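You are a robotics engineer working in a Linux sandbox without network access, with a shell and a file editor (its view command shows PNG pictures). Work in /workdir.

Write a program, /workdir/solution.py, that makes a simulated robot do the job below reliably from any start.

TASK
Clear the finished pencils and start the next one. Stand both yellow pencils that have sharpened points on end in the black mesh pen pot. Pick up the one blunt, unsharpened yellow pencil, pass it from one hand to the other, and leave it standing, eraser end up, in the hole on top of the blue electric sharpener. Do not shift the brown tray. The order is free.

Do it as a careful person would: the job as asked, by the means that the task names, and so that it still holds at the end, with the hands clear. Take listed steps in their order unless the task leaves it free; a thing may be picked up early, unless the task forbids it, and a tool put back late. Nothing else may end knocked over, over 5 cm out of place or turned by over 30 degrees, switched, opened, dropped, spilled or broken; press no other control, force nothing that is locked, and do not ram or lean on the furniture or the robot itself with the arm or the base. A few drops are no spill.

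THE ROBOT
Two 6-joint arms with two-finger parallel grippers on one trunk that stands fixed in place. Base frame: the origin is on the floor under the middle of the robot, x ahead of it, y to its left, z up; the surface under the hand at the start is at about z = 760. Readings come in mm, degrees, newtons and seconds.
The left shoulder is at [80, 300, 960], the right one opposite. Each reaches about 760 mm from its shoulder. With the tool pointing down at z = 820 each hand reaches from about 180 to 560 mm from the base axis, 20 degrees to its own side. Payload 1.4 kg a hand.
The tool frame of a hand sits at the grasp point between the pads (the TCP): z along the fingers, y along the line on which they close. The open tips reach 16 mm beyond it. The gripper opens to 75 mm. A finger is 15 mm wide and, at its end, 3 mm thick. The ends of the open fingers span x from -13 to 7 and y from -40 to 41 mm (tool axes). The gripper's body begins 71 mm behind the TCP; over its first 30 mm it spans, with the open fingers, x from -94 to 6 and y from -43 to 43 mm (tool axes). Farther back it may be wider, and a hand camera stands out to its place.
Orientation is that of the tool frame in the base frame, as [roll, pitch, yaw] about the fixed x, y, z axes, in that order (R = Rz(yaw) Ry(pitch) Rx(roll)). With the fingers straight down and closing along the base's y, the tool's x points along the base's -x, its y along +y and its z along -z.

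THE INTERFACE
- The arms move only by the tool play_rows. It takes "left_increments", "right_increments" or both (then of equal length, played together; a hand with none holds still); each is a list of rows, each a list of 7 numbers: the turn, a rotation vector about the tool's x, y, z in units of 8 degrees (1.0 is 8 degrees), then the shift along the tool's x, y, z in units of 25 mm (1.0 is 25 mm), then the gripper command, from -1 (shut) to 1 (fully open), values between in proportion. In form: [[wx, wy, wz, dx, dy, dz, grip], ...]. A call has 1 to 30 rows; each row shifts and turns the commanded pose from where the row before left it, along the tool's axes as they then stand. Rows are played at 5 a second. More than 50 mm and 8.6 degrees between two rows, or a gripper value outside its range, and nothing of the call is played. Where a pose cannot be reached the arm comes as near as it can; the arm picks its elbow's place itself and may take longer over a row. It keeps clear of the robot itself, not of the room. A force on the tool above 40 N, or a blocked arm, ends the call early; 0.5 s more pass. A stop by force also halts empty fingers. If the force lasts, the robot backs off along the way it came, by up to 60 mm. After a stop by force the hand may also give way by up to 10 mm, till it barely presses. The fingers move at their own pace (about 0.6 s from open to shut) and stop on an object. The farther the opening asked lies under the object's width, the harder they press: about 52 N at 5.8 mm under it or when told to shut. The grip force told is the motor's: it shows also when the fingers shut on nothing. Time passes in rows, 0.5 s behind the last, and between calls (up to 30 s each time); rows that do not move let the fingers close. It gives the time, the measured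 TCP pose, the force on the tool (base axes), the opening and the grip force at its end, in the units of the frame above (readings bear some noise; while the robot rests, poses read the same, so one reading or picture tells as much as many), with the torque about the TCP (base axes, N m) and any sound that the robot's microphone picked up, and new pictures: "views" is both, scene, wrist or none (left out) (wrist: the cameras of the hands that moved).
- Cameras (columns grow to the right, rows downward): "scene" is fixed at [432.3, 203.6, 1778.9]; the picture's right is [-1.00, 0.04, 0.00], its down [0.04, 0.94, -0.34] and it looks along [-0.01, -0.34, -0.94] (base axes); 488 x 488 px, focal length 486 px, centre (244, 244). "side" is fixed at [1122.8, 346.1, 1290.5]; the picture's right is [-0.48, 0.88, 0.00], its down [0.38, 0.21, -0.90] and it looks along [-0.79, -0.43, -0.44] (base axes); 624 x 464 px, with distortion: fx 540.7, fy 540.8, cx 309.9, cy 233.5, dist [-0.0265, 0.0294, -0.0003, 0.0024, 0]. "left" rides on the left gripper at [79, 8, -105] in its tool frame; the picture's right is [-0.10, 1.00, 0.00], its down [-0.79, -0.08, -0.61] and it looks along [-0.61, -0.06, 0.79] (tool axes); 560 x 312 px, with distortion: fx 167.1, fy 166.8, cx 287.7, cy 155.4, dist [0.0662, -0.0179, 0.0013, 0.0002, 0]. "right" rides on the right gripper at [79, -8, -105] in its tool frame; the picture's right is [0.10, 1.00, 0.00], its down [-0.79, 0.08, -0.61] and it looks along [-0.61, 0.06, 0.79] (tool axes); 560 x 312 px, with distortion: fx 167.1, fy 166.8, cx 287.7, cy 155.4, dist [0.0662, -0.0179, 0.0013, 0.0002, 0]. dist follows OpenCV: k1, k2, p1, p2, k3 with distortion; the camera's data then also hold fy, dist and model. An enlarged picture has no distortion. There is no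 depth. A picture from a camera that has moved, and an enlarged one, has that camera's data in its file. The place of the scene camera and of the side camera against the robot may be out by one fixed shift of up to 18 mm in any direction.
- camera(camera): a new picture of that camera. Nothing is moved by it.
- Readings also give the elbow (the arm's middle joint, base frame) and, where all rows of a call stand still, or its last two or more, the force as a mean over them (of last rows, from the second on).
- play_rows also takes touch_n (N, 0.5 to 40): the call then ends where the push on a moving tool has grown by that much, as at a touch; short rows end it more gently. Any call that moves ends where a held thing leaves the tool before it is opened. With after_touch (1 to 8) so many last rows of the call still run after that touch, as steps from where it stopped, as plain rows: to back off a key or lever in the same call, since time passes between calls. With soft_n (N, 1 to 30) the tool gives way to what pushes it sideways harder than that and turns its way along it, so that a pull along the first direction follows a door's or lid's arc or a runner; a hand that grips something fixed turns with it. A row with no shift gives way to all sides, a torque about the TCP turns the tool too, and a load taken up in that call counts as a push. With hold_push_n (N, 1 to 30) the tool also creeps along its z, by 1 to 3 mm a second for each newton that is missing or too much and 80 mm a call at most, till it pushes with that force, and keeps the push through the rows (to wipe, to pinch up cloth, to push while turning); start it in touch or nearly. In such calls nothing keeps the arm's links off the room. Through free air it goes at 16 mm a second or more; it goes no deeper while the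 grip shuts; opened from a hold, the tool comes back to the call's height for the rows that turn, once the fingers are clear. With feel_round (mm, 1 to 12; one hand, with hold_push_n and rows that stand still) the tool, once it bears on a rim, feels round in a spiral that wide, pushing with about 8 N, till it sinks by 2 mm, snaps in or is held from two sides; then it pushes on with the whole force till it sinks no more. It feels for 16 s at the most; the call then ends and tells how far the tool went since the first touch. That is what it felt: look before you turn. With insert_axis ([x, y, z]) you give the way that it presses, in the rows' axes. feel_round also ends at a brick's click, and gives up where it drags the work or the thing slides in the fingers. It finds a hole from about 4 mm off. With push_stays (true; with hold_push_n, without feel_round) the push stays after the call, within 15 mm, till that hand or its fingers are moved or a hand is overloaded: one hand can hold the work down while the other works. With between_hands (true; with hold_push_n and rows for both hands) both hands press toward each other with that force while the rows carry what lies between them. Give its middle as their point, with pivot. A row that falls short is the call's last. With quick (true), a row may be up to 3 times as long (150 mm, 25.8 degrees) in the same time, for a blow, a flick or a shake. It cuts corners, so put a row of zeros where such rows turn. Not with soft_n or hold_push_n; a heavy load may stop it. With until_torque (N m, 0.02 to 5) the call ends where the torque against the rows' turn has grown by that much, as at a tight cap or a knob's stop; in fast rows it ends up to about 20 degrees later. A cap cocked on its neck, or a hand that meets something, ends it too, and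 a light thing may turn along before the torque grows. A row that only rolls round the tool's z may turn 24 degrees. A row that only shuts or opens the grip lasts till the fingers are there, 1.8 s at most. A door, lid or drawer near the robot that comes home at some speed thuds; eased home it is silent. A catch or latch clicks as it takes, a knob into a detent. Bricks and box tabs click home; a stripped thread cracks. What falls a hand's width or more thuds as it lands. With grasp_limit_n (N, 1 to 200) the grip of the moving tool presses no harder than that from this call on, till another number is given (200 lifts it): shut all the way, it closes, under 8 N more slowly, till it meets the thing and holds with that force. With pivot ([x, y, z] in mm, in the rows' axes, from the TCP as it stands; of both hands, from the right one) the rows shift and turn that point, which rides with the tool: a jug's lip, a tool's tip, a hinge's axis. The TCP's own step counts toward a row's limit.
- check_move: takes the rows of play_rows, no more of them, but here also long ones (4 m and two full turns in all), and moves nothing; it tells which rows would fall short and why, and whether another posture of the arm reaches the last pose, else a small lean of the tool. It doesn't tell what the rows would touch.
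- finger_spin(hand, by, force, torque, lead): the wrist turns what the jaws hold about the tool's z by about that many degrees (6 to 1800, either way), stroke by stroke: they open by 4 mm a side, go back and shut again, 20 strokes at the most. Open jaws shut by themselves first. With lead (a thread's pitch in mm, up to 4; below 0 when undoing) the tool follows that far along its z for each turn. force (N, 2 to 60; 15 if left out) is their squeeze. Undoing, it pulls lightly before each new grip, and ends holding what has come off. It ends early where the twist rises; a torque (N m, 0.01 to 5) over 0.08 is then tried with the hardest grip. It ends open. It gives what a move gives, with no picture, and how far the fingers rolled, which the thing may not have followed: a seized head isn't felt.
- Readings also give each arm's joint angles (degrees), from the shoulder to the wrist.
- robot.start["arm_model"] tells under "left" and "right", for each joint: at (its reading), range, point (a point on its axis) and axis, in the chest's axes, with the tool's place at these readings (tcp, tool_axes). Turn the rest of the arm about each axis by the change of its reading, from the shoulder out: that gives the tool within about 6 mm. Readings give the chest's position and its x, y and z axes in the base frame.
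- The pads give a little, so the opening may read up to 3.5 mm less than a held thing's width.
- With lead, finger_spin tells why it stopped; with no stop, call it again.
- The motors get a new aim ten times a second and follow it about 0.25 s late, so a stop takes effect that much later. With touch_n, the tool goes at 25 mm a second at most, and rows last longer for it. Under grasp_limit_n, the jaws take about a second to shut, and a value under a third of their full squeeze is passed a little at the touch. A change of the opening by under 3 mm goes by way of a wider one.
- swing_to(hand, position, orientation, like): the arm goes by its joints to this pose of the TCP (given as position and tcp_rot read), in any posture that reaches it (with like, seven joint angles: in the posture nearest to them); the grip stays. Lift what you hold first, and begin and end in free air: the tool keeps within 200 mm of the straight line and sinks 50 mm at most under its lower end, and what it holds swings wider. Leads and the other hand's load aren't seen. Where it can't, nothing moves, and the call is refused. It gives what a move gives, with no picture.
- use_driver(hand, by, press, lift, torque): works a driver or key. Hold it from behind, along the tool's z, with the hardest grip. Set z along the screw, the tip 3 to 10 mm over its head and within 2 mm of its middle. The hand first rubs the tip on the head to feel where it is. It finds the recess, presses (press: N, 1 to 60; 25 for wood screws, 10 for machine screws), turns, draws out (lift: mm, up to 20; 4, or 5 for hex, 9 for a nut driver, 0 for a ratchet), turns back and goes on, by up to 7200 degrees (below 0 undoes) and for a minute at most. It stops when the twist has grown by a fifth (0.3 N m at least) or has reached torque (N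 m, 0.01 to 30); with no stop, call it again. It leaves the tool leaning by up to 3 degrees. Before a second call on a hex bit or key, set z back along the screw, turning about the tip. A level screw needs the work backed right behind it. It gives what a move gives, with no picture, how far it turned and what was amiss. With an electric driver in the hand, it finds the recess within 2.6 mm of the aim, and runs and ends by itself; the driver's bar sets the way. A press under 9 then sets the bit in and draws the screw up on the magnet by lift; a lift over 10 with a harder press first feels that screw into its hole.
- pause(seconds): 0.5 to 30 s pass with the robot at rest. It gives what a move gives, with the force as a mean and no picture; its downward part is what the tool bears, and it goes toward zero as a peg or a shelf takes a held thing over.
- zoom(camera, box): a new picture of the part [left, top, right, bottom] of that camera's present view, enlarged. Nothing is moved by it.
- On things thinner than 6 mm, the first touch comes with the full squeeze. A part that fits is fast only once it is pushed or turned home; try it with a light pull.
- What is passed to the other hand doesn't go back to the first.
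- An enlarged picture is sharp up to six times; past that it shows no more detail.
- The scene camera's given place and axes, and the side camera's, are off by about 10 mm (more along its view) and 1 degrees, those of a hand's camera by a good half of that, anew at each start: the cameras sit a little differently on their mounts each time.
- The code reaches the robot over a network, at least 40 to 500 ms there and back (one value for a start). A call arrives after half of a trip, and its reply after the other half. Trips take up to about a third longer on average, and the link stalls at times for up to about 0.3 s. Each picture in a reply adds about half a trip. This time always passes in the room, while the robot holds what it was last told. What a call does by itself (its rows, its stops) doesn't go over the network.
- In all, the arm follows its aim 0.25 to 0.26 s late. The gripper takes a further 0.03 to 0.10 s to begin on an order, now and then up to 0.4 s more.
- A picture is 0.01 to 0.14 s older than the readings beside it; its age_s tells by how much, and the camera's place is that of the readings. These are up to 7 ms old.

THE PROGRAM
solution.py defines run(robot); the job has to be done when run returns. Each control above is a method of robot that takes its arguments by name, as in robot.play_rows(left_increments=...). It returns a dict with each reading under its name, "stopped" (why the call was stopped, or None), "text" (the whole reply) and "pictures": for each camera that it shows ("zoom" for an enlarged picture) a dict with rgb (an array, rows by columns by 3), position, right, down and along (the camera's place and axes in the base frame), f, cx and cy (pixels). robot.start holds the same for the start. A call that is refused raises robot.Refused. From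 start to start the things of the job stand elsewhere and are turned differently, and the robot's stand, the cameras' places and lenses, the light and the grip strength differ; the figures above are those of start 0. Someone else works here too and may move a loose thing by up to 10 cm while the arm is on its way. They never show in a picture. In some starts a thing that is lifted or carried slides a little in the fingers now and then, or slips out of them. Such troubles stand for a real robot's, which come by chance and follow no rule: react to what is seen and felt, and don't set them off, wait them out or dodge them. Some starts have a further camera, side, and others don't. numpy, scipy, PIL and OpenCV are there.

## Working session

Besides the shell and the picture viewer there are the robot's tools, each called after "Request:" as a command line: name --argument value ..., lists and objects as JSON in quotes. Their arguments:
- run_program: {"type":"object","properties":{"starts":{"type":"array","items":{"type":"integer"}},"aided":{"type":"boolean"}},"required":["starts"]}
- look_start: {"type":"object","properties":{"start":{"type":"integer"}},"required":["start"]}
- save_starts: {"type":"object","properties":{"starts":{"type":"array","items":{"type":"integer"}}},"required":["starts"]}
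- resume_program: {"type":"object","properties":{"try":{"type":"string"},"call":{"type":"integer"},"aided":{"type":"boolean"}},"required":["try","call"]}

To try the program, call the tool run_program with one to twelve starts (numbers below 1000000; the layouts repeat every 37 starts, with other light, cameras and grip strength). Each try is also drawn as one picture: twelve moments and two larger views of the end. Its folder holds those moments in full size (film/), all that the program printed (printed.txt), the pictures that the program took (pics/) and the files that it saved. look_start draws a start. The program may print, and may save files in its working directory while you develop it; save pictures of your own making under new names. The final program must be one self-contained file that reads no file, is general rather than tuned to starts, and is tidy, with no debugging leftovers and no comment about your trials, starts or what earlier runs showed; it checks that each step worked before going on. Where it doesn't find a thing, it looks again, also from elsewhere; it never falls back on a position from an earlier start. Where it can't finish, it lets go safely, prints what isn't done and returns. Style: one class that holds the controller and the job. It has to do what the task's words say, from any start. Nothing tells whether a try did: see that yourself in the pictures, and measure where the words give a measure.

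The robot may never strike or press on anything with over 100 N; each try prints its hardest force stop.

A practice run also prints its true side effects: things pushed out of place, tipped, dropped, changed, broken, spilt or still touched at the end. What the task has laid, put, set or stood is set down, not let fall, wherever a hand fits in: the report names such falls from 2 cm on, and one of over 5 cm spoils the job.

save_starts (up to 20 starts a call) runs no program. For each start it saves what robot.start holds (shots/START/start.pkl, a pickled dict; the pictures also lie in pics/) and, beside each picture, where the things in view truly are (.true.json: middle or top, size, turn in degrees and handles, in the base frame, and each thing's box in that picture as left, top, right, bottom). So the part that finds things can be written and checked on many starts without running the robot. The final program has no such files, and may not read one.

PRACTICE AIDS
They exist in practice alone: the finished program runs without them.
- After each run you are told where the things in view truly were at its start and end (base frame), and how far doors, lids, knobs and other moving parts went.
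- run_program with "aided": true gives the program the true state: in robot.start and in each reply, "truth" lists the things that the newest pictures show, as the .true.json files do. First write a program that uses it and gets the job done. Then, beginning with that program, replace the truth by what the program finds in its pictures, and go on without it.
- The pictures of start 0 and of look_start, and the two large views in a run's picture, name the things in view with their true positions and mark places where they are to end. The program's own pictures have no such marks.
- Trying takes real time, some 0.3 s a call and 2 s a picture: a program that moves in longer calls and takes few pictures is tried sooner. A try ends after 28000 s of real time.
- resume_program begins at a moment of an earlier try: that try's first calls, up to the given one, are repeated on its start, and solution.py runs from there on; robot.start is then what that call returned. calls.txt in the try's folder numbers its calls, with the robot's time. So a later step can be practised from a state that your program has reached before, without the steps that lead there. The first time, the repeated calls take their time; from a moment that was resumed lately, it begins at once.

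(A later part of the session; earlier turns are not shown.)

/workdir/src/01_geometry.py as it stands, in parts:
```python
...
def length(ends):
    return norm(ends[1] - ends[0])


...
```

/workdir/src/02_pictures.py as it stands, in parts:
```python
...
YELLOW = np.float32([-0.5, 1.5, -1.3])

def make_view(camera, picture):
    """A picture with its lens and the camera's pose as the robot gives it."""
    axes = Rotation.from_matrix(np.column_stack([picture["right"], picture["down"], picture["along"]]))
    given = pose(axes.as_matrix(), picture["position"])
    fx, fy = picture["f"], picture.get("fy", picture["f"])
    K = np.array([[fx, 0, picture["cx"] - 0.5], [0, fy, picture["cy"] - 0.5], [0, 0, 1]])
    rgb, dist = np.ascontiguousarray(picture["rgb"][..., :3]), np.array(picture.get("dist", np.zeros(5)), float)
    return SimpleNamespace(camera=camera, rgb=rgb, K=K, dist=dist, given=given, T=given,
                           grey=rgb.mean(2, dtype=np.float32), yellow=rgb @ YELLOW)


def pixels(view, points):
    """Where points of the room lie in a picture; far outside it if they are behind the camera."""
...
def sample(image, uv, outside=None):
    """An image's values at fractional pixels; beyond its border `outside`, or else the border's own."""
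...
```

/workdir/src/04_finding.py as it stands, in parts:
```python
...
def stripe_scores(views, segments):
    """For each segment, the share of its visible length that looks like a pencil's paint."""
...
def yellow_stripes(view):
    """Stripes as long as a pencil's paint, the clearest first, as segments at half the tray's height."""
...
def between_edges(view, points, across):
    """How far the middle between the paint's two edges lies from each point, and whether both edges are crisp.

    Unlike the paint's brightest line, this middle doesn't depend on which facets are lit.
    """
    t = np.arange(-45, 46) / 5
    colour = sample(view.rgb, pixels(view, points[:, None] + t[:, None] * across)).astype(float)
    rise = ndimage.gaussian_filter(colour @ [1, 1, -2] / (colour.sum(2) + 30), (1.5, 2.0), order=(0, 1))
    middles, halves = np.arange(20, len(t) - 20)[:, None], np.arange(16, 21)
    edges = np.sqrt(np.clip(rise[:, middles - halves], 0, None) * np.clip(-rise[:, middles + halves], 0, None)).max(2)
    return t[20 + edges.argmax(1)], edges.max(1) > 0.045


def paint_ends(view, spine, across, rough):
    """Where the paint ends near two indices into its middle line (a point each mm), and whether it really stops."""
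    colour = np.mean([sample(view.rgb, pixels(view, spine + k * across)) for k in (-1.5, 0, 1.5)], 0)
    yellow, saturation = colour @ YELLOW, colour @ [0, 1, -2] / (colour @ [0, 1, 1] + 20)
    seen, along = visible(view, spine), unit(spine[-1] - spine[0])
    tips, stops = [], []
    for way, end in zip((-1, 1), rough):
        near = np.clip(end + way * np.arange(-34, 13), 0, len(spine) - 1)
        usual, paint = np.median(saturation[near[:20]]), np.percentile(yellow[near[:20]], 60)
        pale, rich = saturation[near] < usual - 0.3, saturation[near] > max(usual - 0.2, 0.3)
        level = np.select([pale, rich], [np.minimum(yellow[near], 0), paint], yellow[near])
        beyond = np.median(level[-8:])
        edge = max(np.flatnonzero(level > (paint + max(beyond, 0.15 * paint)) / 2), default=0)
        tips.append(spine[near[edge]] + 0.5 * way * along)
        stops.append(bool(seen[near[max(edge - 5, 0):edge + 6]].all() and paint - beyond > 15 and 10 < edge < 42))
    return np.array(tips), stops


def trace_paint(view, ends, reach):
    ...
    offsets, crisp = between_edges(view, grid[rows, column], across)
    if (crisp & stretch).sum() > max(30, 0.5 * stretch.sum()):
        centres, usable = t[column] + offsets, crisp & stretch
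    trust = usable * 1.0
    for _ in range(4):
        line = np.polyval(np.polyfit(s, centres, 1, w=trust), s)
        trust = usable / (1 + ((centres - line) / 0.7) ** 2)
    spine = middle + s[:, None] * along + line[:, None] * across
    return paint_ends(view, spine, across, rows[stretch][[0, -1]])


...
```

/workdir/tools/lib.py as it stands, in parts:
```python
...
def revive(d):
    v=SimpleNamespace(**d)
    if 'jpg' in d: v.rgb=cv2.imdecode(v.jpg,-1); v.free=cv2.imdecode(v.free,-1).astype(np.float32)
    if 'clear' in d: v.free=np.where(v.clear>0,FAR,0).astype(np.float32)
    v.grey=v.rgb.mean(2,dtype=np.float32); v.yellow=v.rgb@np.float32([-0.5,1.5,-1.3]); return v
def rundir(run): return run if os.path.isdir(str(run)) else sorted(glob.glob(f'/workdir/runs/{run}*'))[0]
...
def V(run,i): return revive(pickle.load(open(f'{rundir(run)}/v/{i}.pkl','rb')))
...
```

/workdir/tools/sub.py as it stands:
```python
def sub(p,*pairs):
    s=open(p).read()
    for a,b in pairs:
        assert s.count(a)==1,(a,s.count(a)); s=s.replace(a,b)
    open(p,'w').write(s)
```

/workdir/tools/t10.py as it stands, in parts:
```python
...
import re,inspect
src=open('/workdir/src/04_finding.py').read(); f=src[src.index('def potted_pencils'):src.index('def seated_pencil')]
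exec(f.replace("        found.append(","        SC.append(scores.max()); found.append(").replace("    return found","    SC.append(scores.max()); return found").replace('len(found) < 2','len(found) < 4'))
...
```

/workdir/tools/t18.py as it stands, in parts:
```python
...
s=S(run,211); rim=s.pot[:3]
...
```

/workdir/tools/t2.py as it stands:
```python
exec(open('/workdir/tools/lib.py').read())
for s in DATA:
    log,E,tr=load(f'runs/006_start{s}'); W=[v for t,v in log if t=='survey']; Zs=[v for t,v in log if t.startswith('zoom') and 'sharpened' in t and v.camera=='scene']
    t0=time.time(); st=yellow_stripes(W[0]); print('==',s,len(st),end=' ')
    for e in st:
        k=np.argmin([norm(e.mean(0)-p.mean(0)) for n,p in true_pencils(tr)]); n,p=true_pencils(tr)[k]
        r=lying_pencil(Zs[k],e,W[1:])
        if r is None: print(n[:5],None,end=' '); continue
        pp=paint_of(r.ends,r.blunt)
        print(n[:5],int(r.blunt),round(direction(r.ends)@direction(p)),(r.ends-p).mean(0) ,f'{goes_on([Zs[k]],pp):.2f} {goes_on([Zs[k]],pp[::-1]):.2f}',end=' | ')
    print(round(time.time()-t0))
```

View /workdir/view/a.png

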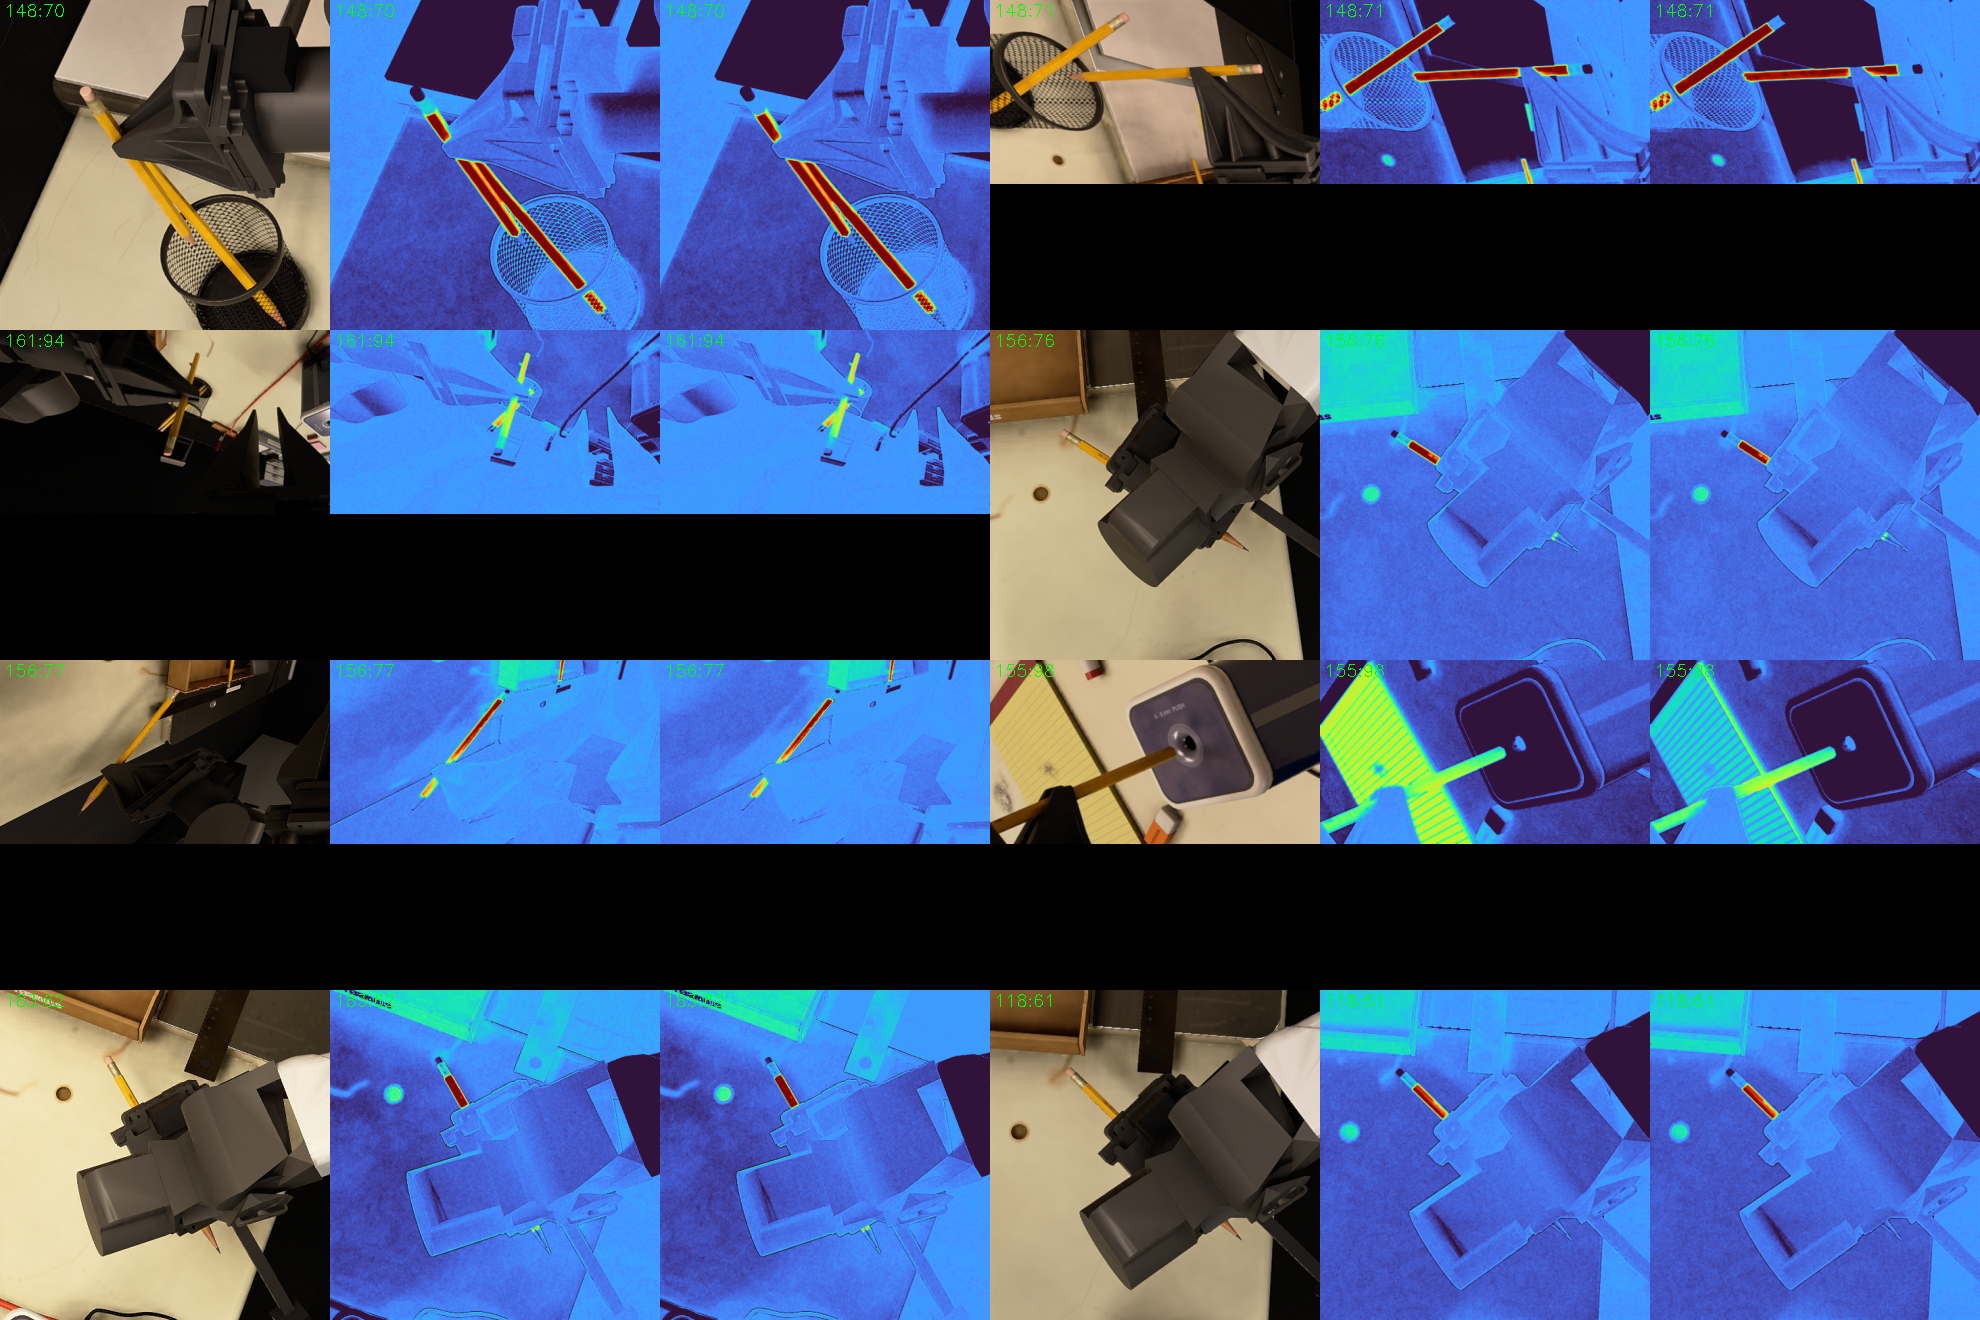

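```bash
cd /workdir && cat > /tmp/e.py <<'EOF'
exec(open('/workdir/tools/sub.py').read())
sub('/workdir/src/02_pictures.py',
('''def make_view(camera, picture):
''','''def saturation(rgb):
    return rgb @ np.float32([1, 1, -2]) / (rgb.sum(-1, dtype=np.float32) + 30)


def yellowness(rgb):
    """How strongly colours look like a pencil's paint, which is richer than yellow paper."""
    yellow = rgb @ YELLOW
    return np.minimum(yellow, yellow * np.clip((saturation(rgb) - 0.35) / 0.12, 0, 1))


def make_view(camera, picture):
'''),
("yellow=rgb @ YELLOW)","yellow=yellowness(rgb))"))
sub('/workdir/src/04_finding.py',
("""    colour = sample(view.rgb, pixels(view, points[:, None] + t[:, None] * across)).astype(float)
    rise = ndimage.gaussian_filter(colour @ [1, 1, -2] / (colour.sum(2) + 30), (1.5, 2.0), order=(0, 1))
""","""    colour = sample(view.rgb, pixels(view, points[:, None] + t[:, None] * across))
    rise = ndimage.gaussian_filter(saturation(colour), (1.5, 2.0), order=(0, 1))
"""),
("""    yellow, saturation = colour @ YELLOW, colour @ [0, 1, -2] / (colour @ [0, 1, 1] + 20)
""","""    yellow, purity = colour @ YELLOW, colour @ [0, 1, -2] / (colour @ [0, 1, 1] + 20)
"""),
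("np.median(saturation[near[:20]])","np.median(purity[near[:20]])"),
("pale, rich = saturation[near] < usual - 0.3, saturation[near] > max","pale, rich = purity[near] < usual - 0.3, purity[near] > max"),
("""    return paint_ends(view, spine, across, rows[stretch][[0, -1]])
""","""    tips, stops = paint_ends(view, spine, across, rows[stretch][[0, -1]])
    return (tips, stops) if length(tips) > 20 else None
"""))
sub('/workdir/tools/lib.py',("v.yellow=v.rgb@np.float32([-0.5,1.5,-1.3])","v.yellow=yellowness(v.rgb) if not os.environ.get('RAW') else v.rgb@YELLOW"))
EOF
python3 /tmp/e.py; export OMP_NUM_THREADS=1
cat > tools/t25.py <<'EOF'
exec(open('/workdir/tools/lib.py').read())
# stripes in the first full scene view of each run; raw against gated
for d in sorted(sum([glob.glob(f'/workdir/runs/{r}*') for r in sys.argv[1:]],[])):
    if not os.path.exists(d+'/log.txt'): continue
    v=V(d,37); assert v.camera=='scene'
    raw=SimpleNamespace(**vars(v)|dict(yellow=v.rgb@YELLOW)); out=[]
    for w in (raw,v):
        st=yellow_stripes(w); out.append(' '.join(f'{stripe_scores([w],s[None])[0]:.2f}' for s in st))
    print(d[-12:],*out,sep=' | ',flush=True)
EOF
(python3 tools/t2.py > /tmp/a.txt; python3 tools/t25.py 021 >> /tmp/a.txt) & python3 tools/t25.py 015 016 020 > /tmp/b.txt; wait; cat /tmp/a.txt /tmp/b.txt
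```

```text
== 2 3 unsha 1 1 [-2.2  4.4 -0.7] 0.01 0.61 | sharp 0 -1 [ 1.3  4.4 -1.4] 0.24 0.53 | sharp 0 1 [ 0.7  2.  -0.3] 0.15 0.17 | 4
== 6 3 unsha 1 1 [-7.4 -6.2  0.9] 0.01 0.56 | sharp 0 -1 [-2.8 -6.   0.8] 0.22 0.56 | sharp 0 1 [-4.9 -4.6 -0.3] 0.07 0.12 | 4
== 10 3 unsha 1 1 [-0.5  1.8  2.7] 0.00 0.44 | sharp 0 -1 [2.6 1.6 2.1] 0.12 0.50 | sharp 0 -1 [ 0.8  2.  -0.3] 0.06 0.26 | 4
== 11 3 unsha None sharp None sharp 0 -1 [-3.2  1.5 -0.3] 0.05 0.68 | 4
== 16 3 unsha None sharp 0 -1 [-0.6 -1.9  0. ] 0.08 0.52 | sharp 0 -1 [-2.4 -2.6  3.1] 0.10 0.26 | 4
== 22 3 unsha 1 1 [-5.5  2.4  2.1] 0.01 0.58 | sharp 0 -1 [-2.   2.5  1.8] 0.21 0.59 | sharp 0 -1 [-3.7  1.4 -0.3] 0.13 0.64 | 4
== 23 3 unsha 1 1 [-4.5  1.9  3. ] 0.01 0.60 | sharp 0 -1 [-0.6  2.   3.2] 0.31 0.58 | sharp 0 -1 [-0.4  1.7  2.3] 0.09 0.21 | 4
== 31 3 unsha 1 1 [-2.5 -0.3  4.5] 0.01 0.60 | sharp 0 -1 [0.6 0.2 4.5] 0.23 0.59 | sharp 0 -1 [ 0.9 -0.5  2.3] 0.09 0.23 | 4
021_start151 | 0.80 0.80 0.75 | 0.80 0.80 0.72
021_start152 | 0.79 0.76 0.74 | 0.79 0.75 0.73
021_start153 | 0.79 0.78 0.77 | 0.79 0.80 0.76
021_start154 | 0.80 0.78 0.76 | 0.80 0.79 0.73
021_start155 | 0.80 0.80 0.75 | 0.80 0.80 0.73
021_start156 | 0.80 0.80 0.77 | 0.80 0.80 0.76
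021_start157 | 0.80 0.78 0.74 | 0.80 0.78 0.73
021_start158 | 0.80 0.78 0.76 | 0.80 0.79 0.75
021_start159 | 0.79 0.79 0.75 | 0.80 0.78 0.75
021_start160 | 0.80 0.79 0.75 | 0.80 0.79 0.75
021_start161 | 0.80 0.78 0.77 | 0.80 0.78 0.76
021_start183 | 0.80 0.80 0.75 | 0.80 0.80 0.73
015_start113 | 0.80 0.80 0.72 0.03 | 0.80 0.80 0.72
015_start114 | 0.80 0.80 0.76 | 0.80 0.80 0.73
015_start115 | 0.77 0.80 0.74 | 0.80 0.80 0.72
015_start116 | 0.80 0.79 0.77 | 0.80 0.79 0.75
015_start117 | 0.80 0.80 0.77 | 0.80 0.80 0.74
015_start118 | 0.80 0.79 0.74 | 0.80 0.79 0.73
015_start144 | 0.79 0.80 0.77 | 0.75 0.80 0.76
015_start148 | 0.80 0.80 0.75 | 0.80 0.80 0.74
016_start119 | 0.80 0.79 0.76 | 0.80 0.76 0.74
016_start120 | 0.79 0.78 0.72 | 0.80 0.76 0.72
016_start121 | 0.80 0.77 0.76 | 0.80 0.75 0.75
016_start122 | 0.80 0.80 0.75 | 0.79 0.80 0.73
016_start123 | 0.78 0.80 0.77 | 0.78 0.80 0.76
016_start124 | 0.79 0.80 0.77 0.02 | 0.80 0.77 0.74
016_start125 | 0.78 0.80 0.78 | 0.80 0.80 0.75
016_start126 | 0.80 0.79 0.76 | 0.80 0.79 0.74
016_start127 | 0.80 0.79 0.73 | 0.79 0.80 0.72
016_start128 | 0.79 0.79 0.78 | 0.78 0.80 0.74
016_start129 | 0.75 0.78 0.78 | 0.80 0.77 0.78
016_start130 | 0.80 0.78 0.77 | 0.80 0.77 0.75
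020_start131 | 0.80 0.80 0.74 | 0.80 0.80 0.73
020_start145 | 0.80 0.77 0.75 | 0.80 0.76 0.73
020_start146 | 0.78 0.79 0.70 | 0.80 0.78 0.70
020_start147 | 0.80 0.80 0.77 | 0.80 0.80 0.76
020_start149 | 0.80 0.80 0.75 0.02 | 0.80 0.78 0.74
020_start150 | 0.80 0.79 0.72 0.03 | 0.78 0.79 0.73
```

```bash
cd /workdir && ls && wc -l src/* && cat src/02_pictures.py && cat tools/lib.py
```

```text
__pycache__
build.sh
dev
pics
plain_tidied.py.bak
runs
shots
solution.py
src
src_old_1
src_old_2
src_old_3
src_old_4
start0
tools
view
  298 src/01_geometry.py
  122 src/02_pictures.py
  144 src/03_calibration.py
  374 src/04_finding.py
  295 src/05_planning.py
  615 src/06_control.py
 1848 total
# ---------------------------------------------------------------- pictures

FAR = 3000.0
YELLOW = np.float32([-0.5, 1.5, -1.3])


def saturation(rgb):
    return rgb @ np.float32([1, 1, -2]) / (rgb.sum(-1, dtype=np.float32) + 30)


def yellowness(rgb):
    """How strongly colours look like a pencil's paint, which is richer than yellow paper."""
    yellow = rgb @ YELLOW
    return np.minimum(yellow, yellow * np.clip((saturation(rgb) - 0.35) / 0.12, 0, 1))


def make_view(camera, picture):
    """A picture with its lens and the camera's pose as the robot gives it."""
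    axes = Rotation.from_matrix(np.column_stack([picture["right"], picture["down"], picture["along"]]))
    given = pose(axes.as_matrix(), picture["position"])
    fx, fy = picture["f"], picture.get("fy", picture["f"])
    K = np.array([[fx, 0, picture["cx"] - 0.5], [0, fy, picture["cy"] - 0.5], [0, 0, 1]])
    rgb, dist = np.ascontiguousarray(picture["rgb"][..., :3]), np.array(picture.get("dist", np.zeros(5)), float)
    return SimpleNamespace(camera=camera, rgb=rgb, K=K, dist=dist, given=given, T=given,
                           grey=rgb.mean(2, dtype=np.float32), yellow=yellowness(rgb))


def pixels(view, points):
    """Where points of the room lie in a picture; far outside it if they are behind the camera."""
    local = apply(inverse(view.T), points)
    flat = np.clip(local[..., :2] / np.maximum(local[..., 2:], 1e-3), -50, 50)
    r2 = np.minimum((flat**2).sum(-1, keepdims=True), 4.0)
    k1, k2, p1, p2, _ = view.dist
    flat = flat * (1 + k1 * r2 + k2 * r2**2 + 2 * (flat @ [p2, p1])[..., None]) + r2 * [p2, p1]
    return flat * view.K[[0, 1], [0, 1]] + view.K[:2, 2]


def camera_rays(view, uv):
    uv, rounds = np.asarray(uv, float), (cv2.TERM_CRITERIA_COUNT, 20, 0)
    flat = cv2.undistortPointsIter(uv.reshape(-1, 1, 2), view.K, view.dist, None, None, rounds)
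    return np.c_[flat[:, 0], np.ones(len(flat))].reshape(*uv.shape[:-1], 3)


def eye(view):
    return view.T[:3, 3]


def pixel_size(view, points):
    """How many millimetres a pixel covers at these points."""
    return norm(points - eye(view)) / view.K[0, 0]


def at_height(view, points, height):
    """Points slid along their lines of sight to another height."""
    sight = points - eye(view)
    return eye(view) + sight * ((height - eye(view)[2]) / np.minimum(sight[..., 2], -1e-3))[..., None]


def sample(image, uv, outside=None):
    """An image's values at fractional pixels; beyond its border `outside`, or else the border's own."""
    flat = np.asarray(uv, np.float32).reshape(-1, 2)
    table = np.resize(flat, (len(flat) // 1024 + 1, 1024, 2))
    border = cv2.BORDER_REPLICATE if outside is None else cv2.BORDER_CONSTANT
    values = cv2.remap(image, table, None, cv2.INTER_LINEAR, borderMode=border, borderValue=outside or 0)
    return values.reshape(-1, *image.shape[2:])[:len(flat)].reshape(*np.shape(uv)[:-1], *image.shape[2:])


def depths(view, points):
    return (points - eye(view)) @ view.T[:3, 2]


def visible(view, points):
    """Whether points lie in a picture, with no part of the robot in front of them."""
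    return sample(view.free, pixels(view, points), -FAR) > np.abs(depths(view, points))


def free_depth(view, postures):
    """How far each pixel sees before it may meet an arm; a posture is an arm with its joint angles and opening."""
    corners, parts = box_points([-0.8 * LINK_RADIUS] * 3, [0.8 * LINK_RADIUS] * 3, 100), []
    for arm, q, opening in postures:
        shape = [apply(forward(arm, q), part) for part in (*finger_points(opening), PALM, MOTOR, CAMERA_BODY)]
        shape += [(ends[:, None] + corners).reshape(-1, 3) for ends in link_segments(arm, q)]
        parts += [part[depths(view, part) > 20] for part in (shape[:3] if arm.hand == view.camera else shape)]
    free = np.full(view.grey.shape, FAR, np.float32)
    for part in sorted(filter(len, parts), key=lambda part: -depths(view, part).min()):
        depth, hull = depths(view, part), cv2.convexHull(pixels(view, part).astype(np.int32))
        cv2.fillPoly(free, [hull], depth.min() - 10)
        cv2.polylines(free, [hull], True, depth.min() - 10, int(7 * view.K[0, 0] / np.median(depth)) + 1)
    return free


def hiding(view, pencils):
    """A view in which these pencils count as hidden, so that they aren't taken for another."""
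    free = view.free.copy()
    for points in (points_along(ends, 20) for ends in pencils):
        if len(points := points[depths(view, points) > 50]):
            width = int(14 * view.K[0, 0] / np.median(depths(view, points))) + 1
            cv2.polylines(free, [pixels(view, points).astype(np.int32)], False, 0, width)
    return SimpleNamespace(**vars(view) | dict(free=free))


def desk_grid(height):
    """Points of a level plane over the work area, laid out as a picture seen from above."""
    x, y = np.meshgrid(*(np.arange(low, high, CELL) for low, high in WORK_AREA), indexing="ij")
    return np.dstack([x, y, np.full(x.shape, DESK + height)])


def grid_cells(points):
    """The cells of the desk grid under points, as indices."""
    return tuple(np.clip(np.rint((points[..., k] - low) / CELL), 0, (high - low) / CELL - 1).astype(int)
                 for k, (low, high) in enumerate(WORK_AREA))


def meeting_points(origins, directions, owner, count):
    """For each group of rays, the point nearest to them all."""
    across = np.eye(3) - directions[:, :, None] * directions[:, None, :]
    A, b = np.tile(1e-9 * np.eye(3), (count, 1, 1)), np.zeros((count, 3, 1))
    np.add.at(A, owner, across)
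    np.add.at(b, owner, across @ origins[:, :, None])
    return np.linalg.solve(A, b)[:, :, 0]


import sys,pickle,glob,time,os,zlib
for f in sorted(glob.glob('/workdir/src/0[1-6]*.py')): exec(compile(open(f).read(),f,'exec'))
sys.path.insert(0,'/workdir/tools')
from mont import mont
np.set_printoptions(suppress=True,linewidth=170,precision=1)
DATA=(2,6,10,11,16,22,23,31)
def revive(d):
    v=SimpleNamespace(**d)
    if 'jpg' in d: v.rgb=cv2.imdecode(v.jpg,-1); v.free=cv2.imdecode(v.free,-1).astype(np.float32)
    if 'clear' in d: v.free=np.where(v.clear>0,FAR,0).astype(np.float32)
    v.grey=v.rgb.mean(2,dtype=np.float32); v.yellow=yellowness(v.rgb) if not os.environ.get('RAW') else v.rgb@YELLOW; return v
def rundir(run): return run if os.path.isdir(str(run)) else sorted(glob.glob(f'/workdir/runs/{run}*'))[0]
def load(run):
    log,arms,truth=pickle.load(open(rundir(run)+'/log2.pkl','rb'))[:3]
    return [(t,revive(v)) for t,v in log],arms,truth
def V(run,i): return revive(pickle.load(open(f'{rundir(run)}/v/{i}.pkl','rb')))
def S(run,n): return SimpleNamespace(**pickle.loads(zlib.decompress(open(f'{rundir(run)}/s{n}.pkl','rb').read())))
def true_pencils(tr): return [(t['name'],np.array(t['centre'])+np.outer([-95,95],heading(t['yaw']))) for t in tr if t['name'].endswith('sharpened pencil')]
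def poly(im,uv,col=(0,255,0)):
    cv2.polylines(im,[(np.clip(np.asarray(uv),-3e3,3e3)*8).astype(np.int32)],False,col,1,cv2.LINE_AA,3)
def outlined(v):
    im=v.rgb.copy(); im[cv2.morphologyEx(np.uint8(v.free==FAR),cv2.MORPH_GRADIENT,np.ones((2,2)))>0]=(0,255,255); return im
```

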